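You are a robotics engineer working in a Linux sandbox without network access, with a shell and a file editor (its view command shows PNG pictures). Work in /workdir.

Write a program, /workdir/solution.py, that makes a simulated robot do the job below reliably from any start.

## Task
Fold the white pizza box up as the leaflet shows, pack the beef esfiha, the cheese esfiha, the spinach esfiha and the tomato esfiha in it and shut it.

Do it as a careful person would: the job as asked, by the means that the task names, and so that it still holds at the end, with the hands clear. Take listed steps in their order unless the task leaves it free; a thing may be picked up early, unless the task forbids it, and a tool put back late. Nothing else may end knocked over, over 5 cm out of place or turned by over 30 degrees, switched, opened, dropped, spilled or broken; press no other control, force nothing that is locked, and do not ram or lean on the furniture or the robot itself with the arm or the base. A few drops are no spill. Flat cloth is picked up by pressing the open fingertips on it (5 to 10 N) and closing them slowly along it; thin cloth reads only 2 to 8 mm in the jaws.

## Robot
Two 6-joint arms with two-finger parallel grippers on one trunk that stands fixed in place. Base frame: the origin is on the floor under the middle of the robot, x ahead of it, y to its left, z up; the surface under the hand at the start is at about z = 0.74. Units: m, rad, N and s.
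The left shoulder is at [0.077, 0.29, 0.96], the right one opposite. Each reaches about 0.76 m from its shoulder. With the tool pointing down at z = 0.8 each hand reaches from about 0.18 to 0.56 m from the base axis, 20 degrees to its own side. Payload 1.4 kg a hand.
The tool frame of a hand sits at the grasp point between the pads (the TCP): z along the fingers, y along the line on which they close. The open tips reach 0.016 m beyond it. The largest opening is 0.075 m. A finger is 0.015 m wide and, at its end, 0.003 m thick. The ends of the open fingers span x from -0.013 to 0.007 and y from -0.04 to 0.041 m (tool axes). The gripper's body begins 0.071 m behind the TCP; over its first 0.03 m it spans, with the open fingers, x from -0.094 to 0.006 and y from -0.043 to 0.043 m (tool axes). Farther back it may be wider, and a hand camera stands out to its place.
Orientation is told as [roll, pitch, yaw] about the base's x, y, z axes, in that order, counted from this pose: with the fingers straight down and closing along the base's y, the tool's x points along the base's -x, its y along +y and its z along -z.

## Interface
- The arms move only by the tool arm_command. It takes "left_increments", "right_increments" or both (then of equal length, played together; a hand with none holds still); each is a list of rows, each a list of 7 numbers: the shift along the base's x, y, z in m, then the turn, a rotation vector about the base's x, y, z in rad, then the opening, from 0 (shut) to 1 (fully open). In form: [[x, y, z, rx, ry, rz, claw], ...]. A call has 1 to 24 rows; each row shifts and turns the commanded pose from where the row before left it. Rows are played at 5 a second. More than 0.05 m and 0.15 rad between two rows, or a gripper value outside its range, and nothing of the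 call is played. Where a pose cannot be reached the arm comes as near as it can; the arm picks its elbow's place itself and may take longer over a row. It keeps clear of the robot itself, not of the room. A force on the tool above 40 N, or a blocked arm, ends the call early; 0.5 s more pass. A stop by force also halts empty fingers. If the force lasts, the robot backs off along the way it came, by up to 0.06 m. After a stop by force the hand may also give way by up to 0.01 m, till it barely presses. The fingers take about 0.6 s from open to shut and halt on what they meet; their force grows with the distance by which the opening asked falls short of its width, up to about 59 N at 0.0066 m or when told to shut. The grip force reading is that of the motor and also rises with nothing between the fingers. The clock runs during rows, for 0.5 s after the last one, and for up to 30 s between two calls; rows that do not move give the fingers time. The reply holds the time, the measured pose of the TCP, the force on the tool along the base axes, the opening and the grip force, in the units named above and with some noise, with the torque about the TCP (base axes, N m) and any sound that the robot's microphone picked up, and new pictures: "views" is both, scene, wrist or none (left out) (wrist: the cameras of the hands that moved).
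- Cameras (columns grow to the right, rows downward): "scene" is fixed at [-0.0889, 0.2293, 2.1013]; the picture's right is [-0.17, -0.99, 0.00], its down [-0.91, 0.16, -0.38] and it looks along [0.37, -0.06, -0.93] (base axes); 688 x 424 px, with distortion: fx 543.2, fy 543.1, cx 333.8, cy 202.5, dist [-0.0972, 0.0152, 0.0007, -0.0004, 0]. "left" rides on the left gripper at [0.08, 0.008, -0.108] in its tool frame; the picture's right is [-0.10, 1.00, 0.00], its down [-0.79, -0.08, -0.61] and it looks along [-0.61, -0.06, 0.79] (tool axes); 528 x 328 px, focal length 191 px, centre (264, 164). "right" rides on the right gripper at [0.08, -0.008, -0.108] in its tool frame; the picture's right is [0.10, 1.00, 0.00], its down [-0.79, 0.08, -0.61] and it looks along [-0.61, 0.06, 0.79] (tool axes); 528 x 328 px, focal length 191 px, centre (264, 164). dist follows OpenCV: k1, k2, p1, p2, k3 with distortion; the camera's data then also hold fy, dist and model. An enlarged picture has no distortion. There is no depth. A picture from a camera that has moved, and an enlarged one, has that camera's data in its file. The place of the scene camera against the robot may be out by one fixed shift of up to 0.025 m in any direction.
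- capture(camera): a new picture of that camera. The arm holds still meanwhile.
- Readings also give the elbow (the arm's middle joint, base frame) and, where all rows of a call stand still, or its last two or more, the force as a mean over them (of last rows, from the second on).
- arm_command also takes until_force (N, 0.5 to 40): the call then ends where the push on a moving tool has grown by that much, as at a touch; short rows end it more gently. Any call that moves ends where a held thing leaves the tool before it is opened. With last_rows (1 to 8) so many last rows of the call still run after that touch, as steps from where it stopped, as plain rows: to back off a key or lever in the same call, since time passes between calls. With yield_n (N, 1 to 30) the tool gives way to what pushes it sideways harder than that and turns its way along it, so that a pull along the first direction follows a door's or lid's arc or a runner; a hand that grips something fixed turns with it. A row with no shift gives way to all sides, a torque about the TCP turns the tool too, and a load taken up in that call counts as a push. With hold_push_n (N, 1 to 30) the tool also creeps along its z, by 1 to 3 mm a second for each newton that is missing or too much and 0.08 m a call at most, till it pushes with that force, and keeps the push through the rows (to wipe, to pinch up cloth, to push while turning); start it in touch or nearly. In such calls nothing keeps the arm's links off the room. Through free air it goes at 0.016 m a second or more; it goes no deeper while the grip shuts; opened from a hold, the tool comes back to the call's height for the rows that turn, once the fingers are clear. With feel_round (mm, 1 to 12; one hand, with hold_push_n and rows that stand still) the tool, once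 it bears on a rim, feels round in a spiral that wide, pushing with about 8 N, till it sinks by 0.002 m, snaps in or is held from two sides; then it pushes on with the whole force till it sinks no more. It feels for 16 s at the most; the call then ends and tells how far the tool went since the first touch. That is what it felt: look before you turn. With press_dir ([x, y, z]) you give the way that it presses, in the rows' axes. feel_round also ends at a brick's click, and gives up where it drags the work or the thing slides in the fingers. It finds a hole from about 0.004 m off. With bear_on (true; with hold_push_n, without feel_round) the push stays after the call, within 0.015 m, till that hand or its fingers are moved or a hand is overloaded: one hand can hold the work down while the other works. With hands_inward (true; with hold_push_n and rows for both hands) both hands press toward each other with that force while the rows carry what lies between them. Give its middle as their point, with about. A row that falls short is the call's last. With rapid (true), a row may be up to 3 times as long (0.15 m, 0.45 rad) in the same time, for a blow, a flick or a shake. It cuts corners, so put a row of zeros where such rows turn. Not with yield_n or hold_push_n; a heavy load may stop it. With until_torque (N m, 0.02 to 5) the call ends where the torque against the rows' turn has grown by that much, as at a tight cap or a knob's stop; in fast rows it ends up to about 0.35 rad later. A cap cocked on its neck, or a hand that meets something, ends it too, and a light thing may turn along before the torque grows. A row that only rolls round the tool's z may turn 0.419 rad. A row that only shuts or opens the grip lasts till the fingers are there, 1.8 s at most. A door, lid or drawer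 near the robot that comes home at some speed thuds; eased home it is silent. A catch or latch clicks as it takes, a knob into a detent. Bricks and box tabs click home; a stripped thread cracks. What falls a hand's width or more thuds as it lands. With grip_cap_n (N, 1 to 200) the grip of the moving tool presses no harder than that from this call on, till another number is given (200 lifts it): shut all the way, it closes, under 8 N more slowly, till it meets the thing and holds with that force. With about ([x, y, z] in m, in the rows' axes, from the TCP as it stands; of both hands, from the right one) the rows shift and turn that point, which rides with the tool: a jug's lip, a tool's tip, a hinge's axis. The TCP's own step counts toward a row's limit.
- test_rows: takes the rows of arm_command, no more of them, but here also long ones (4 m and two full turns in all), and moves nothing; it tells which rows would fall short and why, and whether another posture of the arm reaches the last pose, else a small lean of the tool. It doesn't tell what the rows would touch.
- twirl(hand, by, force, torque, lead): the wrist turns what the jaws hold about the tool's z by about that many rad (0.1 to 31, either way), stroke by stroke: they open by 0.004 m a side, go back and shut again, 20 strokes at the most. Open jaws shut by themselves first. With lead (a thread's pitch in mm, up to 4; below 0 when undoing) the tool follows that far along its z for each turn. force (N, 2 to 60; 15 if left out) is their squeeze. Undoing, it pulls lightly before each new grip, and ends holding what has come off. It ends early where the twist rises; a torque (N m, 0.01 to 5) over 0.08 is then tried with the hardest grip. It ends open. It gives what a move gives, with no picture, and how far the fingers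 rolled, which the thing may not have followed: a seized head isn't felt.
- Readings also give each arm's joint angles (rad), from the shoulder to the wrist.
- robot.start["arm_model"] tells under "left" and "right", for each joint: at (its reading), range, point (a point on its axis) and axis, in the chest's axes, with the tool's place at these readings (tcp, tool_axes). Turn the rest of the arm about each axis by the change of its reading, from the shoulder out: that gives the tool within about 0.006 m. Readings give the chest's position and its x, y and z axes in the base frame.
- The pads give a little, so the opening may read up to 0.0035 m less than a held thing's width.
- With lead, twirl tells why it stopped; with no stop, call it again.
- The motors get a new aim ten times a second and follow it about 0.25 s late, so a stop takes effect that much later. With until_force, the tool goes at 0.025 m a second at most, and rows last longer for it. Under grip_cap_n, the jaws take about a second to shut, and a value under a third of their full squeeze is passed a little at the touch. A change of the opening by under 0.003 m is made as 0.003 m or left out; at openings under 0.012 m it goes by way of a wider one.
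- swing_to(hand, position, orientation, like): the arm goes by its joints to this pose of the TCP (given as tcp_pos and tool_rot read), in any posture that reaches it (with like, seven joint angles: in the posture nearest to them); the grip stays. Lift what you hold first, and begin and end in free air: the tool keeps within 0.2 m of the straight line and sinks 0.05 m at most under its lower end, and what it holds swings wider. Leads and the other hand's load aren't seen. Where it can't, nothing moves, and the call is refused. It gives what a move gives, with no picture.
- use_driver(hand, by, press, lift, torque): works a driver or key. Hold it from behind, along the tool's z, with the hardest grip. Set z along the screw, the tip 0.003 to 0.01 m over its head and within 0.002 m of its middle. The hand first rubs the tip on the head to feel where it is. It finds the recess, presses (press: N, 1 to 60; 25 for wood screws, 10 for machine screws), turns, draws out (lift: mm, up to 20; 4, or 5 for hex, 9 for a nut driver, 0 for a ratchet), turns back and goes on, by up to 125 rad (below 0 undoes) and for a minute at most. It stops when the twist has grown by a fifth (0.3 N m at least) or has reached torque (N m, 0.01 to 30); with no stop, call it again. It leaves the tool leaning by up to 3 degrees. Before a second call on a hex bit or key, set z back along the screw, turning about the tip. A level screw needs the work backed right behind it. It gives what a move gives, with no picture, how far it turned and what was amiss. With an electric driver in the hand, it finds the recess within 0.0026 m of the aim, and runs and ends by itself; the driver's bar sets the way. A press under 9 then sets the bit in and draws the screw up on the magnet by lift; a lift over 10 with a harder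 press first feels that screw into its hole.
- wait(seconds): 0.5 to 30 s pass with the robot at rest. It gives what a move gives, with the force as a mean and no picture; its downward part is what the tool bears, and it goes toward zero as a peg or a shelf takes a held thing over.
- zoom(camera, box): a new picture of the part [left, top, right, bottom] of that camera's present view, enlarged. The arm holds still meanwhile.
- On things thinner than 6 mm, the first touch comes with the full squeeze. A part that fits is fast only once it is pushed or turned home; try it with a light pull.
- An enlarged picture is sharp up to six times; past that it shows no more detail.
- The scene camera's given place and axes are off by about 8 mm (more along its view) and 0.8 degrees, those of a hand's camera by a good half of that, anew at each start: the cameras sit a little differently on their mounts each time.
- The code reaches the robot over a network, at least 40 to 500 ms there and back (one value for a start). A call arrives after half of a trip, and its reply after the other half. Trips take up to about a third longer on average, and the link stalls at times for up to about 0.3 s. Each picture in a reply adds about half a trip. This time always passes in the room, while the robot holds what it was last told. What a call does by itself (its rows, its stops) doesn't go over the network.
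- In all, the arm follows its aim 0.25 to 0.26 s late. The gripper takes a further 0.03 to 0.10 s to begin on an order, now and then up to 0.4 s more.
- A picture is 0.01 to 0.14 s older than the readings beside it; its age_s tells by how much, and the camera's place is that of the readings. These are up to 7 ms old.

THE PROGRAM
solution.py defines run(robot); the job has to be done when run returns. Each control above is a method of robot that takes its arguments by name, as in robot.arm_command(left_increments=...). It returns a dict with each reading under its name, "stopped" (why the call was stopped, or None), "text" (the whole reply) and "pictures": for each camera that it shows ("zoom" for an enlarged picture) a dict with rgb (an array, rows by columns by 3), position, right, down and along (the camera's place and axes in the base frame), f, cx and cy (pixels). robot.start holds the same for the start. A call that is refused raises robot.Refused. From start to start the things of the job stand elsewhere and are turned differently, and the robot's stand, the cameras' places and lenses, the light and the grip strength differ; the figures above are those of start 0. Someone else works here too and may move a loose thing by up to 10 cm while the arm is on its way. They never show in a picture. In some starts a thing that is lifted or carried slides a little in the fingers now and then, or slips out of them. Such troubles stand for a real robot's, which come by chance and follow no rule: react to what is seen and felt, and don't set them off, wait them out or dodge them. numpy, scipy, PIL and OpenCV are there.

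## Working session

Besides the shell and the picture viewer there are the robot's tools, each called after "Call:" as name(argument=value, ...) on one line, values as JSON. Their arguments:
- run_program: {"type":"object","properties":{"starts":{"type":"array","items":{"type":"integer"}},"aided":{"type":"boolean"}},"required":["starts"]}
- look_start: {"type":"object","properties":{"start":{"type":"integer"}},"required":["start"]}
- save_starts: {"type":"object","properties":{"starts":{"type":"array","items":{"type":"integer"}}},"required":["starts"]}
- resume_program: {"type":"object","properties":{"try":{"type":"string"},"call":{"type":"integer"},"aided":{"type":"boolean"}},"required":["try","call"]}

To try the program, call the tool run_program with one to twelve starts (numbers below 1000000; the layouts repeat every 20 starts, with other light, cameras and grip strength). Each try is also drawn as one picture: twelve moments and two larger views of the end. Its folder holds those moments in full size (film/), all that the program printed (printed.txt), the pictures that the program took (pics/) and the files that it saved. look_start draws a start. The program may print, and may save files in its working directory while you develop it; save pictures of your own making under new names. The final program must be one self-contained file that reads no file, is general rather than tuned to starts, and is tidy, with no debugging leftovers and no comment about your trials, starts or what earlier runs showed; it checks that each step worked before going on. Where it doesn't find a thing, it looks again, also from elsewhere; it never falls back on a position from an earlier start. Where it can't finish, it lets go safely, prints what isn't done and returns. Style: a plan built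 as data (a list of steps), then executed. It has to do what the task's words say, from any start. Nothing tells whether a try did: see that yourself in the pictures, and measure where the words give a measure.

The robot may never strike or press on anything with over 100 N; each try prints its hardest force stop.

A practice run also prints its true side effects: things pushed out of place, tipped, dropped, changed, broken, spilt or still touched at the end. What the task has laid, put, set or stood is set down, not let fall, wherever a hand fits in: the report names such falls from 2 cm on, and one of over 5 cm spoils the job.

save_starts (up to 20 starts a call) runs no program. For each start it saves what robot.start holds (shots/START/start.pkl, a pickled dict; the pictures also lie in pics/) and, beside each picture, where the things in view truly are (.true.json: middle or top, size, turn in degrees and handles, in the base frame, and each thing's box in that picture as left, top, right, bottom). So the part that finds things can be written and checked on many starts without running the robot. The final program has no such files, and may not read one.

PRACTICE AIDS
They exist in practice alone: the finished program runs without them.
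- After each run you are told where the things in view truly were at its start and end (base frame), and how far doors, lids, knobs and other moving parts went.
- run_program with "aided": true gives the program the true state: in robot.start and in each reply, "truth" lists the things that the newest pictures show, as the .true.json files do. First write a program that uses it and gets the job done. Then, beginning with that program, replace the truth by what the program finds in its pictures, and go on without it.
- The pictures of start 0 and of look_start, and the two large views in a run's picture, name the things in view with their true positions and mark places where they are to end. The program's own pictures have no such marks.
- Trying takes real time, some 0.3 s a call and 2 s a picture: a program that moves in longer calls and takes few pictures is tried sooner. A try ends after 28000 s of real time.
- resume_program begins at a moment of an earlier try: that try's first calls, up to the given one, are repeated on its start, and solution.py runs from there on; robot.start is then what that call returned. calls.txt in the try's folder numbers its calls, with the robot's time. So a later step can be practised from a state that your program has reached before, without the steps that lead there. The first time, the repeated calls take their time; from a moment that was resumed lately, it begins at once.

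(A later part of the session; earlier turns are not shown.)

Call:
resume_program(try="028_start17", call=52, aided=true)

```text
start 17: the program crashed; ended at 118 s after 14 calls; force stops 1, the hardest at 44 N; side effects: esfiha box is still touched; picture: runs/029_start17/film.png
truly, at the start (base frame, m): white pizza box middle [0.381, 0.153, 0.741], turned 14.0 degrees; beef esfiha middle [0.253, -0.211, 0.752], turned -97.0 degrees; white pizza box inside top [0.381, 0.155, 0.743], turned 14.0 degrees; cheese esfiha middle [0.327, -0.163, 0.752], turned -27.0 degrees; spinach esfiha middle [0.388, -0.227, 0.752], turned 43.0 degrees; tomato esfiha middle [0.462, -0.179, 0.752], turned 113.0 degrees; esfiha tray middle [0.358, -0.195, 0.744], turned -97.0 degrees; white pizza box left side middle [0.269, 0.125, 0.741], turned to 0.0 degrees (shut 90.0, open 0.0); white pizza box left front ear middle [0.299, 0.006, 0.741], turned to -0.0 degrees (shut 90.0, open 0.0); white pizza box front wall middle [0.41, 0.036, 0.741], turned to -0.0 degrees (shut 90.0, open 0.0); white pizza box wall top middle [0.417, 0.009, 0.741], turned to -0.0 degrees (shut 90.0, open 0.0); white pizza box inner wall middle [0.424, -0.017, 0.741], turned to 0.0 degrees (shut 90.0, open 0.0); white pizza box left back ear middle [0.24, 0.242, 0.741], turned to 0.0 degrees (shut 90.0, open 0.0); white pizza box back wall middle [0.352, 0.27, 0.741], turned to -0.0 degrees (shut 90.0, open 0.0); white pizza box right side middle [0.494, 0.181, 0.741], turned to 0.0 degrees (shut 90.0, open 0.0); white pizza box right front ear middle [0.523, 0.062, 0.741], turned to -0.0 degrees (shut 90.0, open 0.0)
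truly, at the end (base frame, m): white pizza box middle [0.391, 0.158, 0.741], turned 2.0 degrees; beef esfiha middle [0.253, -0.211, 0.752], turned -97.0 degrees; white pizza box inside top [0.391, 0.16, 0.743], turned 2.0 degrees; cheese esfiha middle [0.327, -0.163, 0.752], turned -27.0 degrees; spinach esfiha middle [0.388, -0.227, 0.752], turned 43.0 degrees; tomato esfiha middle [0.462, -0.179, 0.752], turned 113.0 degrees; white pizza box front wall middle [0.395, 0.037, 0.742], turned to 0.1 degrees (shut 90.0, open 0.0); white pizza box left side middle [0.275, 0.154, 0.742], turned to 0.1 degrees (shut 90.0, open 0.0); white pizza box wall top middle [0.396, 0.01, 0.742], turned to -0.0 degrees (shut 90.0, open 0.0); white pizza box right side middle [0.483, 0.161, 0.766], turned to 88.4 degrees (shut 90.0, open 0.0); white pizza box right front ear middle [0.498, 0.041, 0.765], turned to -22.1 degrees (shut 90.0, open 0.0); white pizza box left back ear middle [0.271, 0.274, 0.742], turned to 0.8 degrees (shut 90.0, open 0.0); white pizza box inner wall middle [0.397, -0.017, 0.742], turned to -0.0 degrees (shut 90.0, open 0.0); white pizza box left front ear middle [0.28, 0.031, 0.742], turned to 0.4 degrees (shut 90.0, open 0.0); white pizza box back wall middle [0.386, 0.279, 0.741], turned to 0.0 degrees (shut 90.0, open 0.0); white pizza box right back ear middle [0.489, 0.28, 0.765], turned to -22.2 degrees (shut 90.0, open 0.0)
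truly, parts that move: white pizza box left side turns from 90 (shut) to 0 (open) degrees: 0 at the start, 0 to 0.1 on the way, 0.1 at the end; white pizza box left front ear turns from 90 (shut) to 0 (open) degrees: -0 at the start, -0 to 0.4 on the way, 0.4 at the end; white pizza box front wall turns from 90 (shut) to 0 (open) degrees: -0 at the start, -0 to 0.3 on the way, 0.1 at the end; white pizza box wall top turns from 90 (shut) to 0 (open) degrees: -0 at the start, -0 to -0 on the way, -0 at the end; white pizza box inner wall turns from 90 (shut) to 0 (open) degrees: 0 at the start, 0 to 0 on the way, -0 at the end; white pizza box left back ear turns from 90 (shut) to 0 (open) degrees: 0 at the start, 0 to 0.9 on the way, 0.8 at the end; white pizza box back wall turns from 90 (shut) to 0 (open) degrees: -0 at the start, -0 to 0.1 on the way, 0 at the end; white pizza box right side turns from 90 (shut) to 0 (open) degrees: 0 at the start, 0 to 152 on the way, 88.4 at the end
## raise_side sideN
plan (np.float64(0.3028176870748299), array([ 0.1,  1. , 10. , 12. ]), array([ 31., -55.]))
57 see l 0.80 [0. 0. 0. 0.] sideF=89(+0) bearF=-22(+0)
STOP 63 stopped in row 1 (left hand): the force on the tool passed its limit at 44 N (the readings
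Traceback (most recent call last):
  File "solution.py", line 1124, in run
    A.steps(('raise_side','sideN'),('fold_ear','fearN'),('fold_ear','fearF'),('fold_ear','bearN'),('fold_ear','bearF'))
    ~~~~~~~^^^^^^^^^^^^^^^^^^^^^^^^^^^^^^^^^^^^^^^^^^^^^^^^^^^^^^^^^^^^^^^^^^^^^^^^^^^^^^^^^^^^^^^^^^^^^^^^^^^^^^^^^^^^
  File "solution.py", line 1099, in steps
    print('##',name,*args); getattr(self,name)(*args); self.mark(name)
                            ~~~~~~~~~~~~~~~~~~^^^^^^^
  File "solution.py", line 957, in raise_side
    raise Trouble('slipped')
<run_path>.Trouble: slipped
```

```bash
cd /workdir; ls; ls dev; wc -l dev/*.py | tail -50; cat dev/b.sh
```

```text
__pycache__
dev
pics
runs
shots
solution.py
start0
b.sh
ba.py
ba2.py
build.sh
devlib.py
devrig.py
dry.py
e1.py
e10.py
e11.py
e12.py
e13.py
e2.py
e3.py
e4.py
e5.py
e6.py
e7.py
e8.py
e9.py
job.py
kin.py
model.py
mont.py
mot.py
rig.py
space.py
t1.py
t10.py
t11.py
t12.py
t13.py
t14.py
t15.py
t16.py
t17.py
t18.py
t19.py
t2.py
t3.py
t4.py
t5.py
t6.py
t7.py
t8.py
t9.py
vis.py
world.py
    20 dev/ba.py
    29 dev/ba2.py
    33 dev/devlib.py
    84 dev/devrig.py
     3 dev/dry.py
    17 dev/e1.py
    26 dev/e10.py
    33 dev/e11.py
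    15 dev/e12.py
     3 dev/e13.py
    19 dev/e2.py
    12 dev/e3.py
    19 dev/e4.py
    18 dev/e5.py
    13 dev/e6.py
    28 dev/e7.py
    41 dev/e8.py
    21 dev/e9.py
   208 dev/job.py
   130 dev/kin.py
    53 dev/model.py
     9 dev/mont.py
    69 dev/mot.py
   125 dev/rig.py
    92 dev/space.py
    18 dev/t1.py
    19 dev/t10.py
     9 dev/t11.py
    17 dev/t12.py
    12 dev/t13.py
    10 dev/t14.py
    48 dev/t15.py
    48 dev/t16.py
    11 dev/t17.py
    15 dev/t18.py
    14 dev/t19.py
    19 dev/t2.py
    26 dev/t3.py
    17 dev/t4.py
    24 dev/t5.py
    38 dev/t6.py
    23 dev/t7.py
    10 dev/t8.py
    33 dev/t9.py
   237 dev/vis.py
   168 dev/world.py
  1936 total
#!/bin/bash
cd /workdir/dev
cat kin.py model.py vis.py world.py space.py rig.py job.py devlib.py devrig.py "$@" | grep -vE '^from (devrig|kin|vis|model|job|devlib|world|rig|food|seq|space|find) import' > ../solution.py
python3 -m py_compile ../solution.py
```

```bash
cd /workdir/dev; cat kin.py model.py
```

```text
from functools import lru_cache

import cv2
import numpy as np
from scipy.spatial import ConvexHull, cKDTree
from scipy.spatial.transform import Rotation

DEG = np.pi / 180
UP = np.array([0., 0., 1.])
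DOWN = np.diag([-1., 1., -1.])
JOINTS = [0, 1, 3, 4, 5, 6]


def vec(*a):
    return np.array(a, float)


def unit(v):
    return np.asarray(v, float) / np.linalg.norm(v)


def dot(a, b):
    return (a * b).sum(-1)


def grid(*axes):
    """All combinations of the values, one a row."""
    return np.stack(np.meshgrid(*axes, indexing='ij'), -1).reshape(-1, len(axes)).astype(float)


def rot(turn):
    turn = np.array(turn, float)
    return Rotation.from_rotvec(turn.reshape(-1, 3)).as_matrix().reshape(turn.shape[:-1] + (3, 3))


def spin(axis, degrees):
    return rot(np.multiply.outer(np.radians(degrees), axis))


def rotvec(R):
    return Rotation.from_matrix(R).as_rotvec()


def pose(R=np.eye(3), p=(0, 0, 0)):
    T = np.zeros(np.broadcast_shapes(R.shape[:-2], np.shape(p)[:-1]) + (4, 4))
    T[..., :3, :3], T[..., :3, 3], T[..., 3, 3] = R, p, 1
    return T


def inv(T):
    return np.linalg.inv(T)


def apply(T, pts):
    pts = np.asarray(pts, float)
    return pts @ np.swapaxes(T[..., :3, :3], -1, -2) + (T[..., :3, 3] if pts.ndim == 1 else T[..., None, :3, 3])


def turn_about(point, axis, angle):
    R = rot(np.multiply.outer(angle, axis))
    return pose(R, point - R @ point)


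def moved(T, by):
    return pose(T[..., :3, :3], T[..., :3, 3] + by)


def placed(R, point, at):
    """The tool pose that puts a point of the hand at a place."""
    return pose(R, at - (R @ np.asarray(point)[..., None])[..., 0])


def down(yaw=0., tilt=0., toward=0.):
    """Fingers down, turned by yaw, then leant so that they point toward a compass direction (degrees)."""
    return spin(UP, toward) @ spin((0, -1, 0), tilt) @ spin(UP, np.subtract(yaw, toward)) @ DOWN


def read_pose(reply, hand):
    return pose(Rotation.from_euler('xyz', reply[hand + '_tool_rot']).as_matrix() @ DOWN, reply[hand + '_tcp_pos'])


class Chain:
    """Kinematics of one arm, from the robot's own model: a turret, three parallel joints, a side joint and a roll."""

    def __init__(self, start, hand):
        model = start['arm_model'][hand]
        self.at, self.range = np.array(model['at'])[JOINTS], np.array(model['range'])[JOINTS]
        self.points = np.array(model['point'])[JOINTS] + start['chest position']
        self.axes = np.array([unit(model['axis'][j]) for j in JOINTS])
        u, _, vt = np.linalg.svd(np.array(model['tool_axes']).T)
        self.tool = pose(u @ vt, np.array(model['tcp']) + start['chest position'])
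        self.upright = self.frames(vec(0, 0, 0, 0, np.pi / 2, 0))
        self.stack = np.array([apply(f, p) for f, p in zip(self.upright, self.points)])
        self.stack[4, 0], self.stack[5] = self.stack[5, 0], (self.upright[5] @ self.tool)[:3, 3]

    def frames(self, q):
        T, out = np.eye(4), []
        for j in range(6):
            T = T @ turn_about(self.points[j], self.axes[j], q[..., j] - self.at[j])
            out.append(T)
        return out

    def forward(self, q):
        return self.frames(q)[5] @ self.tool

    def jacobian(self, q, point):
        """How a point that rides on the hand shifts, and how the hand turns, with each joint."""
        F = self.frames(q)
        axes = np.array([f[:3, :3] @ a for f, a in zip(F, self.axes)])
        points = np.array([apply(f, p) for f, p in zip(F, self.points)])
        return np.vstack([np.cross(axes, point - points).T, axes.T])

    def solve(self, T):
        """The joint angles for tool poses, and the reach that is to spare."""
        out, upper, fore, wrist, hand = np.diff(self.stack, axis=0)
        x, y, z, p = np.moveaxis(T[..., :3, :], -1, 0)
        to = p - hand[2] * z - hand[0] * x - self.stack[0]
        heading = np.arctan2(to[..., 1], to[..., 0])
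        ahead = np.stack([np.cos(heading), np.sin(heading), 0 * heading], -1)
        side, pitch = np.cross(UP, ahead), np.arctan2(dot(z, ahead), z[..., 2])
        a, b = dot(to, ahead) - out[0] - wrist[2] * np.sin(pitch), to[..., 2] - out[2] - wrist[2] * np.cos(pitch)
        l1, l2 = upper[2], np.linalg.norm(fore)
        bend = np.arccos(np.clip((a * a + b * b - l1 * l1 - l2 * l2) / (2 * l1 * l2), -1, 1))
        lean = np.arctan2(a, b) - np.arctan2(l2 * np.sin(bend), l1 + l2 * np.cos(bend))
        elbow = bend + np.arctan2(-fore[0], fore[2])
        pin = ahead * np.cos(pitch)[..., None] - UP * np.sin(pitch)[..., None]
        sense = np.sign(self.axes[0][2])
        q = [sense * heading, lean, elbow, (pitch - lean - elbow + np.pi) % (2 * np.pi) - np.pi,
             np.arccos(np.clip(sense * dot(z, side), -1, 1)), sense * np.arctan2(-dot(pin, y), dot(pin, x))]
        return np.stack(q, -1), l1 + l2 - np.hypot(a, b)
from kin import *

TABLE = 0.74
CARD = 0.003


def _panels():
    """The die-cut in mm: name -> (parent, hinge point, hinge axis, outline). u across, v toward the lid."""
    def both(half):
        return half + [(-u, v) for u, v in half[::-1]]
    P = {
        'base': (None, (0, 0), (1, 0), both([(91.5, -96.6), (91.5, 96.6)])),
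        'front': ('base', (0, -96.6), (-1, 0), both([(91.6, -144.5), (91.6, -96.6)])),
        'top': ('front', (0, -144.5), (-1, 0), both([(88.5, -151.4), (88.5, -144.5)])),
        'inner': ('top', (0, -151.4), (-1, 0), both([(33, -197), (35, -200), (65.5, -200), (67.5, -197), (85.8, -197), (88.5, -151.4)])),
        'back': ('base', (0, 96.6), (1, 0), both([(90.4, 96.6), (90.4, 144.7)])),
        'lid': ('back', (0, 144.7), (1, 0), both([(87, 144.7), (87, 327.5)])),
        'flap': ('lid', (0, 327.5), (1, 0), both([(82, 327.5), (70.6, 366.7)])),
    }
    for s, tag in ((-1, 'N'), (1, 'F')):
        def side(pts):
            return [(s * u, v) for u, v in pts][::s]
        P['side' + tag] = ('base', (s * 91.5, 0), (0, -s), side([(91.5, -93.3), (139.2, -93.3), (139.2, 93.3), (91.5, 93.3)]))
        P['fear' + tag] = ('side' + tag, (s * 116, -93.2), (-1, 0), side([(94.3, -152.8), (127, -152.8), (137.3, -133), (137.3, -93.2), (94.3, -93.2)]))
        P['bear' + tag] = ('side' + tag, (s * 116, 93.2), (1, 0), side([(94.3, 93.2), (137.3, 93.2), (137.3, 128.4), (127.2, 148.4), (94.3, 148.4)]))
        P['wing' + tag] = ('lid', (s * 87, 236), (0, -s), side([(87, 150.8), (94.5, 152.2), (103, 157.8), (110.7, 166.9), (119, 179.3), (126.6, 194), (126.6, 304.5), (87, 320)]))
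    return {k: (p, vec(*h, 0) / 1000, vec(*a, 0), np.array(o, float) / 1000) for k, (p, h, a, o) in P.items()}


PANELS = _panels()
FOLDS = [k for k in PANELS if k != 'base']


def panel_poses(base, angles):
    """Pose of each panel's middle plane (flat coordinates -> world); angles in degrees."""
    out = {'base': base}
    for name in FOLDS:
        parent, point, axis, _ = PANELS[name]
        out[name] = out[parent] @ turn_about(point, axis, np.radians(angles.get(name, 0)))
    return out


def box_pose(x, y, yaw):
    return pose(rot([0, 0, yaw]), [x, y, TABLE + CARD / 2])


def hand_shapes(opening):
    """Convex parts of a hand, in tool coordinates."""
    cuts = [grid((-.006, .007), (0, .002), (.016,)), grid((-.036, .007), (0, .008), (-.014,)),
            np.r_[grid((-.075, .008), (0,), (-.05,)), grid((-.075, -.004), (.035,), (-.055,))], grid((-.094, .008), (0, .035), (-.068,))]
    fingers = [(np.r_[a, b] + [0, opening / 2, 0]) * [1, s, 1] for a, b in zip(cuts, cuts[1:]) for s in (-1, 1)]
    return fingers + [grid((-.094, .008), (-.052, .052), (-.062, -.085)), grid((-.09, -.012), (-.033, .033), (-.085, -.18)),
                      grid((-.02, .08), (-.012, .012), (-.125, -.135)), grid((.065, .11), (-.022, .022), (-.095, -.14))]
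```

```bash
cd /workdir/dev; cat space.py rig.py
```

```text
from world import *

TIP = vec(0, 0, .016)
WIDE = .075
ARM_BALLS = [(1, 0, 0, 56), (1, 0, 90, 42), (1, 0, 180, 42), (2, 0, 264, 50), (2, -31, 354, 41), (2, -50, 434, 41), (2, -58, 510, 49),
             (3, -109, 586, 47), (4, -57, 582, 44), (4, -59, 622, 35)]
HAND_BALLS = vec((-41, 0, -102, 28), (-79, 39, -77, 16), (-79, -39, -77, 16), (-9, 33, -64, 17), (-9, -33, -64, 17), (85, 0, -117, 26), (39, 0, -127, 10)) / 1000
FINGER_BALLS = vec((-38, 13, -43, 12), (-2, 3, -3, 13)) / 1000
PLATFORM = vec(-.3, -.44, .847), vec(.185, .44, .867)


def other(h):
    return HANDS[h == 'left']


def hand_points(opening, step=.011):
    """Points on the skin of a hand, in tool coordinates."""
    pts = []
    for part in hand_shapes(opening):
        for a, b, c in part[ConvexHull(part).simplices]:
            n = int(max(np.linalg.norm(e) for e in (a - b, b - c, c - a)) / step) + 1
            pts += [a + (b - a) * i / n + (c - a) * j / n for i in range(n + 1) for j in range(n + 1 - i)]
    pts = np.array(pts)
    return pts[np.unique(np.round(pts / step), axis=0, return_index=True)[1]]


def _card_points(step=.005):
    pts = {}
    for name, (_, _, _, outline) in PANELS.items():
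        lo, hi = outline.min(0) + 1e-4, outline.max(0) - 1e-4
        flat = grid(*[np.linspace(a, b, int((b - a) / step) + 2) for a, b in zip(lo, hi)], [0])
        pts[name] = flat[inside(outline, flat)]
    return pts


CARD_POINTS = _card_points()


def card_cloud(base, angles, leave=()):
    poses = panel_poses(base, angles)
    return np.vstack([apply(poses[k], pts) for k, pts in CARD_POINTS.items() if k not in leave])


class Stance:
    """An arm at some true tool poses (or true joint angles): how much room it has there, in m."""

    def __init__(self, world, h, T=None, opening=0., q=None):
        ch = world.chain[h]
        q, spare = ch.solve(T) if q is None else (q, np.inf)
        told = world.command_for(h, q)
        self.q, self.T, self.opening = q, ch.forward(q), opening
        limits = .1 * np.minimum(told - ch.range[:, 0], ch.range[:, 1] - told).min(-1)
        self.reach = np.minimum(np.minimum(spare, ch.solve(ch.forward(told))[1]), limits)
        F = ch.frames(np.stack([q, told]))
        fingers = [(x, s * (y + opening / 2), z, r) for x, y, z, r in FINGER_BALLS for s in (-1, 1)]
        hand = np.r_[HAND_BALLS, fingers]
        arm = [apply(F[j] @ inv(ch.upright[j]), ch.stack[1] + vec(x, 0, z) / 1000) for j, x, z, _ in ARM_BALLS]
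        self.balls = np.concatenate([np.stack(arm, -2), apply(F[5] @ ch.tool, hand[:, :3])], -2)
        self.radii = np.r_[[r / 1000 for *_, r in ARM_BALLS], hand[:, 3]]
        wrist, r = self.balls[..., 7:, :], self.radii[7:]
        platform = np.linalg.norm(wrist - np.clip(wrist, *PLATFORM), axis=-1) - r
        shoulder = np.linalg.norm(wrist[..., None, :] - self.balls[..., None, :2, :], axis=-1) - r[:, None] - self.radii[:2]
        self.body = np.minimum(platform, shoulder.min(-1)).min((0, -1))
        self.own = np.minimum(self.reach, self.body)

    def gap_to_arm(self, arm):
        """The least gap to the other arm, over all of that arm's poses."""
        gaps = []
        for mine, theirs in zip(self.balls, arm.balls):
            b = theirs.reshape(-1, 3)
            d = np.sqrt(np.maximum(dot(mine, mine)[..., None] + dot(b, b) - 2 * mine @ b.T, 0))
            gaps.append(((d - np.resize(arm.radii, len(b))).min(-1) - self.radii).min(-1))
        return np.minimum(*gaps)

    def gap_to_things(self, cloud, tips=.025, most=.03):
        """The least gap to a cloud of points and, but for the fingertips, to the table."""
        skin = hand_skin(round(self.opening, 3))
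        pts = apply(self.T, skin)
        gap = (pts[..., skin[:, 2] < TIP[2] - tips, 2] - TABLE - CARD).min(-1)
        gap = np.minimum(gap, (self.balls[0, ..., :10, 2] - self.radii[:10] - TABLE).min(-1))
        if cloud.n:
            gap = np.minimum(gap, cloud.query(pts, distance_upper_bound=most)[0].min(-1) - .003)
            gap = np.minimum(gap, (cloud.query(self.balls[0, ..., 4:10, :], distance_upper_bound=.1)[0] - self.radii[4:10]).min(-1))
        return np.minimum(gap, most)


hand_skin = lru_cache(None)(hand_points)


def squeeze(gap, wanted):
    """A cost that rises as a gap falls under what is wanted, steeply once it is gone."""
    return np.maximum(1 - gap / wanted, 0) ** 2 + np.maximum(-gap, 0) * 1000
from space import *

STIFFNESS = vec(165, 305, 280, 15.5, 14, 10)
FLEX = vec(.06, .06, .06, .5, .5, .5) * DEG
PARK = {'left': pose(down(20), [.27, .45, .98]), 'right': pose(down(-20), [.27, -.42, .96])}


class Trouble(Exception):
    pass


class Rig:
    """Moves the hands to true poses and keeps the world model up to date."""

    def __init__(self, robot):
        self.robot, self.last = robot, robot.start
        self.world = World(robot.start)
        self.aim = {h: read_pose(robot.start, h) for h in HANDS}
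        self.goal = {h: self.aim[h].copy() for h in HANDS}
        self.grip = dict.fromkeys(HANDS, WIDE)
        self.push = dict.fromkeys(HANDS, vec(0, 0, 0))
        self.things = np.zeros((0, 3))

    def call(self, name, **kw):
        reply = getattr(self.robot, name)(**kw)
        if 'left_tcp_pos' in reply:
            self.last = reply
            self.world.note(reply)
        return reply

    def rebase(self, h):
        self.aim[h], self.goal[h], self.push[h] = self.world.read[h].copy(), self.world.tool(h), vec(0, 0, 0)

    def command(self, h, T, force):
        """The pose to ask for so that the soft arm truly gets to T and there presses with its fingertips."""
        ch = self.world.chain[h]
        true = ch.solve(T)[0]
        give = ch.jacobian(true, apply(T, TIP))[:3].T @ force / STIFFNESS
        return T @ inv(ch.forward(true)) @ ch.forward(self.world.command_for(h, true) + give)

    def play(self, paths, step=.03, turn=.12, **kw):
        """paths: hand -> list of (true pose, opening or None, force), played together. Returns why it stopped, or None."""
        rows = {h: [] for h in paths}
        for points in zip(*paths.values()):
            legs = {}
            for h, (T, grip, force) in zip(paths, points):
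                aim, grip = self.command(h, T, vec(*force)), self.grip[h] if grip is None else grip
                legs[h] = aim[:3, 3] - self.aim[h][:3, 3], rotvec(aim[:3, :3] @ self.aim[h][:3, :3].T), self.grip[h], grip
                self.aim[h], self.goal[h], self.grip[h], self.push[h] = aim, T, grip, vec(*force)
            n = int(max(max(np.linalg.norm(s) / step, np.linalg.norm(r) / turn) for s, r, _, _ in legs.values())) + 1
            for h, (s, r, g0, g1) in legs.items():
                rows[h] += [[*(s / n).tolist(), *(r / n).tolist(), float(np.clip((g0 + (g1 - g0) * (i + 1) / n) / WIDE, 0, 1))] for i in range(n)]
        for i in range(0, len(rows[h]), 24):
            reply = self.call('arm_command', **{h + '_increments': r[i:i + 24] for h, r in rows.items()}, **kw)
            if reply['stopped'] or 'out of reach' in reply['text']:
                for h in rows:
                    self.rebase(h)
                return reply['stopped'] or 'out of reach'

    def go(self, h, T, grip=None, force=(0, 0, 0), **kw):
        return self.play({h: [(T, grip, force)]}, **kw)

    def tool(self, h):
        """The true pose of a tool, with the bending of the links under its load."""
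        ch, T = self.world.chain[h], self.world.tool(h)
        J = ch.jacobian(ch.solve(T)[0], apply(T, TIP))
        bend = -J @ (FLEX * (J[:3].T @ self.push[h]))
        return placed(rot(bend[3:]) @ T[:3, :3], TIP, apply(T, TIP) + bend[:3])

    def stance(self, h, T=None, grip=None):
        return Stance(self.world, h, self.goal[h] if T is None else T, self.grip[h] if grip is None else grip)

    def cloud(self, *states, leave=()):
        """What stands up from the table: the card as it is and in these other states, and the other things."""
        W = self.world
        pts = np.vstack([card_cloud(W.base, {**W.angles, **state}, leave) for state in ({},) + states] + [self.things])
        return cKDTree(pts[pts[:, 2] > TABLE + 2 * CARD])

    def route(self, h, T, grip):
        """Poses that lead to T: up, over by the joints, and down."""
        ch, cloud, arm = self.world.chain[h], self.cloud(), self.stance(other(h))
        ends = []
        for end in (self.goal[h], T):
            home = unit((ch.points[0] - end[:3, 3]) * (1, 1, 0))
            steps = [(0, 0)] + [(up, back) for up in (.03, .065, .11, .17, .25) for back in (0, .3, .7)]
            shifts = np.array([up * (UP + back * home) for up, back in steps])
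            S = Stance(self.world, h, moved(end, shifts), grip)
            free = np.minimum(S.own, S.gap_to_arm(arm)) > np.minimum(S.own[0], .003) - .003
            free[0] = S.gap_to_things(cloud, tips=-1)[0] > .02
            ends.append([(S.T[i], S.q[i], np.linalg.norm(shifts[i]) + steps[i][1] * .1) for i in np.flatnonzero(free)])
        park = ch.solve(PARK[h])[0]
        ways = [(ca + cb + .3 * len(via), a, [qa] + via + [qb], b) for a, qa, ca in ends[0] for b, qb, cb in ends[1] for via in ([], [park])]
        best = None
        for cost, a, stops, b in sorted(ways, key=lambda way: way[0]):
            if best and cost > best[0]:
                break
            q = np.vstack([np.linspace(p, r, int((np.abs(r - p) / (.07, .07, .1, .13, .13, .14)).max()) + 2)[1:] for p, r in zip(stops, stops[1:])])
            S = Stance(self.world, h, None, grip, np.r_[stops[:1], q])
            cost += squeeze(min(S.body.min(), S.gap_to_arm(arm).min()), .01) * .2 + squeeze(S.gap_to_things(cloud, tips=-1).min(), .02)
            if best is None or cost < best[0]:
                best = cost, list(S.T)
        if best is None or best[0] > 3:
            raise Trouble(f'no clear way for the {h} hand')
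        return best[1] + [T]

    def travel(self, h, T, grip=None):
        path = self.route(h, T, max(self.grip[h], grip or 0))
        return self.play({h: [(p, None if i == 0 else grip, (0, 0, 0)) for i, p in enumerate(path)]}, step=.049, turn=.149)

    def picture(self, camera):
        return self.world.view(camera, self.call('capture', camera=camera)['pictures'][camera])

    def look(self, *cameras, tries=1):
        self.call('wait', seconds=.5)
        fit = self.world.fit([self.picture(c) for c in cameras], tries)
        if fit.share > .5:
            self.world.accept(fit)
        return fit

    def in_world(self, T):
        """Poses given in the box's axes (z from the table) as poses in the base frame."""
        return moved(self.world.base, -UP * CARD / 2) @ T

    def at(self, u, v, z, R, point=TIP):
        return self.in_world(placed(R, point, vec(u, v, z)))
```

```bash
cd /workdir/dev; cat job.py e13.py
```

```text
from rig import *

NONE = vec(0, 0, 0)
CREASE = .34
FLAT = pose(p=UP * CARD / 2)


def lowest_tip(R):
    """The corner of the fingertip that comes down first."""
    return TIP + np.clip(-R[..., 2, :1] * .05, -.006, .006) * vec(1, 0, 0)


def free_edge(name, states):
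    """In each state, in the box's axes: the middle of a panel's free edge, the way out to it and the way in which it folds."""
    _, hinge, axis, outline = PANELS[name]
    out = np.cross(UP, axis)
    T = np.array([panel_poses(FLAT, state)[name] for state in states])
    reach = ((outline - hinge[:2]) @ out[:2]).max() - (.003 if name == 'inner' else 0)
    return apply(T, hinge + out * reach), T[:, :3, :3] @ out, T[:, :3, 2]


class Grasp:
    """Ways to set a hand across a hinge of the flat card: a place along it, either way round, tilted across it and along it."""

    def __init__(self, name, along, flip, wedge, lean):
        self.name, self.along, self.flip, self.wedge, self.lean = name, *(np.asarray(a)[..., None] for a in (along, flip, wedge, lean))
        self.axis = PANELS[name][2]
        self.out = np.cross(UP, self.axis)

    def attitude(self, wedge):
        return spin(self.axis, -wedge) @ spin(self.out, self.lean) @ np.c_[-self.axis, self.out, -UP] @ spin(UP, 180 * self.flip)

    def finger(self, outward):
        """The point of a fingertip that lies this far outward from the middle of the jaws."""
        return lowest_tip(self.attitude(self.wedge)) + ((1 - 2 * self.flip) * outward)[..., None] * vec(0, 1, 0)

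    def poses(self, tips, outward, wedge=None):
        return placed(self.attitude(self.wedge if wedge is None else wedge), self.finger(outward), tips + self.along[..., None] * self.axis)

    def behind(self, states, depth, slope=0):
        """Where a fingertip has to be to push the panel to these states, reaching so deep past its edge."""
        edge, radial, normal = free_edge(self.name, states)
        angle = np.degrees(np.arctan2(radial[:, 2], radial @ self.out) + 1) % 360 - np.degrees(1)
        return edge - normal * CARD / 2 - np.asarray(depth)[..., None] * (spin(self.axis, np.maximum(angle, 90 - self.wedge + slope)) @ self.out)


class Hands(Rig):
    """What the hands can do with the card."""

    def holds(self, h, us, vs, cloud):
        """The ways in which a hand can press on the card, with their cost."""
        spots = grid(us, vs)
        at = apply(self.world.base, np.c_[spots, np.full(len(spots), CARD / 2)])
        to = at.mean(0) - self.world.chain[h].points[0]
        heading = np.degrees(np.arctan2(to[1], to[0]))
        g = grid(np.arange(-105, 106, 35), (0, 12, 24, 34, 42, 50), (-75, -50, -25, 0, 25, 50, 75))
        g = g[(g[:, 1] > 0) | (g[:, 2] == 0)]
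        R = down(heading + g[:, 0], g[:, 1], heading + g[:, 2])
        T = placed(R, lowest_tip(R), at[:, None]).reshape(-1, 4, 4)
        cost = ((g[:, 1] / 70) ** 2 + .15 * ((spots - spots.mean(0)) ** 2).sum(1, keepdims=True) / .05 ** 2).ravel()
        S = self.stance(h, T, 0)
        cost += squeeze(S.reach, .015) + squeeze(S.body, .012)
        keep = np.argsort(cost)[:1500]
        S = self.stance(h, T[keep], 0)
        return S, cost[keep] + squeeze(S.gap_to_things(cloud), .012)

    def pair(self, h, paths, cost, grip, us, vs, states):
        """Picks one of a working hand's paths, and a pose for the other hand to hold the card down meanwhile."""
        S = self.stance(h, paths, grip)
        cost = cost + squeeze(S.reach.min(1), .012) + squeeze(S.body.min(1), .01)
        holds, hold_cost = self.holds(other(h), us, vs, self.cloud(*states))
        best = np.inf, None, None
        for i in np.argsort(cost)[:40]:
            if cost[i] + hold_cost.min() < best[0]:
                total = cost[i] + hold_cost + squeeze(holds.gap_to_arm(self.stance(h, paths[i], grip)), .02)
                best = min(best, (total.min(), i, total.argmin()))
        return best[0], best[1], holds.T[best[2]]

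    def feel(self, h, T, point, level=TABLE):
        """Lowers a point of the hand onto a level surface to learn how high the hand truly is."""
        for depth in (.003, .006, .010, .014):
            self.go(h, moved(T, UP * (level - depth - apply(T, point)[2])), step=.003)
            at = apply(self.world.tool(h), point)
            lag = at[2] - level + depth
            if lag > .0035:
                self.world.touched(h, at, at[2] + .4 * (lag - .001) - level)
                return
        raise Trouble('the table is not where it was seen')

    def hold(self, h, T, force):
        self.travel(h, moved(T, UP * .012), 0)
        self.go(h, moved(T, UP * .003), step=.005)
        self.play({h: [(T, None, -UP * force * share) for share in (0, .15, .35, .6, .8, 1)]})

    def let_go(self, h):
        T, push = self.goal[h], self.push[h]
        self.play({h: [(T, None, push * share) for share in (.6, .3, 0)] + [(moved(T, UP * .015), None, NONE)]})

    def work(self, h, poses, forces=NONE, grips=None, **kw):
        """Takes a hand through poses and forces given in the box's axes, while the holding hand leans against it."""
        poses = self.in_world(poses.reshape(-1, 4, 4))
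        forces = np.broadcast_to(forces, (len(poses), 3)) @ self.world.base[:3, :3].T
        paths = {h: list(zip(poses, np.broadcast_to(grips, len(poses)), forces))}
        held = self.push[other(h)][2]
        if held < -1:
            paths[other(h)] = [(self.goal[other(h)], None, UP * held - f * (.6, .6, 0)) for f in forces]
        return self.play(paths, **kw)

    def clear(self, h):
        """Parks a hand."""
        if np.linalg.norm((self.goal[h] - PARK[h])[:3, 3]) > .02:
            self.travel(h, PARK[h])

    def prise(self, h, grasp, states, push, lever):
        """Lifts a flat panel by the friction of a fingertip that is pressed against its cut edge."""
        edge, radial, normal = free_edge(grasp.name, states)
        poses = grasp.poses(edge - normal * CARD / 2, WIDE / 2)
        forces = normal * CREASE / lever * np.minimum(np.arange(len(states)) / 2, 1)[:, None] - radial * push
        pad, outside = grasp.finger(WIDE / 2)[0], moved(poses[0], grasp.out * .008)
        self.work(h, moved(outside, UP * .006))
        self.feel(h, self.in_world(outside), grasp.finger(WIDE / 2 + .003)[0])
        self.work(h, moved(poses[0], [grasp.out * .008 + UP * .002, grasp.out * .005] + [NONE] * 6), np.outer((0, 0, 0, .2, .4, .6, .8, 1), forces[0]))
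        lag, start = 0, None
        for T, force, out in zip(poses[1:], forces[1:], radial[1:]):
            self.work(h, moved(T, UP * lag), force)
            miss = apply(inv(self.in_world(np.eye(4))) @ self.tool(h), pad) - apply(T, pad)
            self.trace('prise', h, pad, np.round(miss * 1000, 1))
            lag = np.clip(lag + .9 * (.002 - miss[2]), -.005, .015)
            if miss @ out < -.008:
                self.work(h, moved(outside, UP * .04))
                return False
        middle = len(poses) // 2
        self.work(h, np.r_[poses[:middle - 1:-1], [moved(poses[middle], grasp.out * .012)]], forces[middle] * np.linspace(1, 0, len(poses) - middle + 1)[:, None] ** 2)
        return True

    def trace(self, *a):
        pass


class Job(Hands):
    def raise_side(self, name):
        s, W = np.sign(PANELS[name][1][0]), self.world
        g = grid((-.05, -.025, 0, .025, .05), (0, 1), (5, 10, 15), (-24, -12, 0, 12, 24))
        angles = np.r_[12:151:6]
        states = [{name: a} for a in angles]
        depth = np.interp(angles, (12, 45), (.005, .012))
        ways = Grasp(name, *g.T)
        paths = self.in_world(ways.poses(ways.behind(states[::5] + states[-1:], .008), WIDE / 2))
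        cost, i, hold = self.pair('left', paths, .3 * (g[:, 0] / .1) ** 2 + ((g[:, 2] - 12) / 20) ** 2 + (g[:, 3] / 50) ** 2, WIDE,
                                  -s * vec(0, .025, .05), (-.055, -.03, 0), states[12::5])
        self.trace('plan', None, None, (cost, g[i], apply(inv(W.base) @ hold, TIP)[:2] * 1000))
        grasp = Grasp(name, *g[i])
        self.clear('right')
        self.travel('left', moved(paths[i, 0], W.base[:3, :3] @ grasp.out * .008 + UP * .035), WIDE)
        self.see('left')
        self.hold('right', hold, 28)
        if not self.prise('left', grasp, [{name: a} for a in (0, 6, 12, 18, 24, 29, 33)], 19, .048):
            raise Trouble('slipped')
        _, radial, normal = free_edge(name, states)
        poses = grasp.poses(grasp.behind(states, depth), WIDE / 2)
        forces = normal * np.interp(angles, (12, 30, 130, 150), (0, 7, 7, 11))[:, None] - radial * np.interp(angles, (12, 20, 60), (0, 4, 0))[:, None]
        self.work('left', moved(poses[0], grasp.out * .01 - UP * .002))
        self.work('left', poses, forces)
        self.trace('over', 'left', grasp.finger(WIDE / 2)[0], '')
        self.call('wait', seconds=8)
        self.trace('waited', 'left', grasp.finger(WIDE / 2)[0], '')
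        self.work('left', poses[:8:-1], forces[:8:-1] * np.linspace(1, 0, len(poses) - 9)[:, None])
        self.work('left', moved(poses[9], UP * .035))
        self.let_go('right')
        W.doubt(.002, .5, **{name: (86, 6), 'fear' + name[-1]: (-15, 12), 'bear' + name[-1]: (-15, 12)})
        self.see('left')

    def ear_paths(self, name, R, angles):
        """Poses of a shut hand that takes an ear through these angles, and the forces."""
        side, W = PANELS[name][0], self.world
        T = np.array([panel_poses(FLAT, {side: min(W.angles[side], 90), name: a})[name] for a in angles])
        out = np.cross(UP, PANELS[name][2])
        at = apply(T, (np.sign(PANELS[name][1][0]) * .117, 0, -CARD / 2) + out * (.0932 + .034))
        skin = apply(pose(R), hand_skin(0.)[hand_skin(0.)[:, 2] > -.03] - TIP)
        proud = np.where(skin[..., 2:] < .02, skin @ T[:, :3, 2].T, 0).max(-2)
        return placed(R[..., None, :, :], TIP, at - proud[..., None] * T[:, :3, 2]), T[:, :3, 2] * 2

    def fold_ear(self, name):
        W, end = self.world, np.sign(PANELS[name][1][1])
        g = grid((-110, -90, -70, 70, 90, 110), (0, 12, 24, 36), np.arange(0, 360, 30))
        g = g[(g[:, 1] > 0) | (g[:, 2] == 0)]
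        R, first = down(*g.T), min(W.angles[name], 0) - 25
        paths = self.in_world(self.ear_paths(name, R, np.linspace(first, 165, 5))[0])
        cost = (g[:, 1] / 50) ** 2 + ((np.abs(g[:, 0]) - 90) / 50) ** 2
        cost += squeeze(self.stance('left', paths, 0).gap_to_things(self.cloud(leave=[name]), .045).min(1), .008)
        plans = [(*self.pair(h, paths, cost, 0, (-.04, 0, .04), -end * vec(.02, .055), [{name: 130}]), h) for h in HANDS]
        cost, i, hold, h = min(plans, key=lambda plan: plan[0])
        self.trace('plan', None, None, (h, [round(p[0], 2) for p in plans], g[i], apply(inv(W.base) @ hold, TIP)[:2] * 1000))
        self.clear(other(h))
        self.travel(h, moved(paths[i, 0], UP * .04), 0)
        self.see(h)
        self.hold(other(h), hold, 16)
        poses, forces = self.ear_paths(name, R[i], np.linspace(first, 165, 16))
        self.work(h, poses, forces * np.minimum(np.arange(16) / 4, 1)[:, None], step=.015)
        self.trace('over', h, TIP, '')
        self.call('wait', seconds=5)
        self.work(h, np.r_[poses[:6:-1], [moved(poses[7], UP * .04)]])
        self.let_go(other(h))
        W.doubt(.002, .5, **{name: (88, 10), PANELS[name][0]: (None, 4)})
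        self.see(h)

    def see(self, *cameras):
        return self.look(*cameras)
def run(robot):
    A=resumed(robot,28,52); A.mute=('prise',)
    A.steps(('raise_side','sideN'),('fold_ear','fearN'),('fold_ear','fearF'),('fold_ear','bearN'),('fold_ear','bearF'))
```

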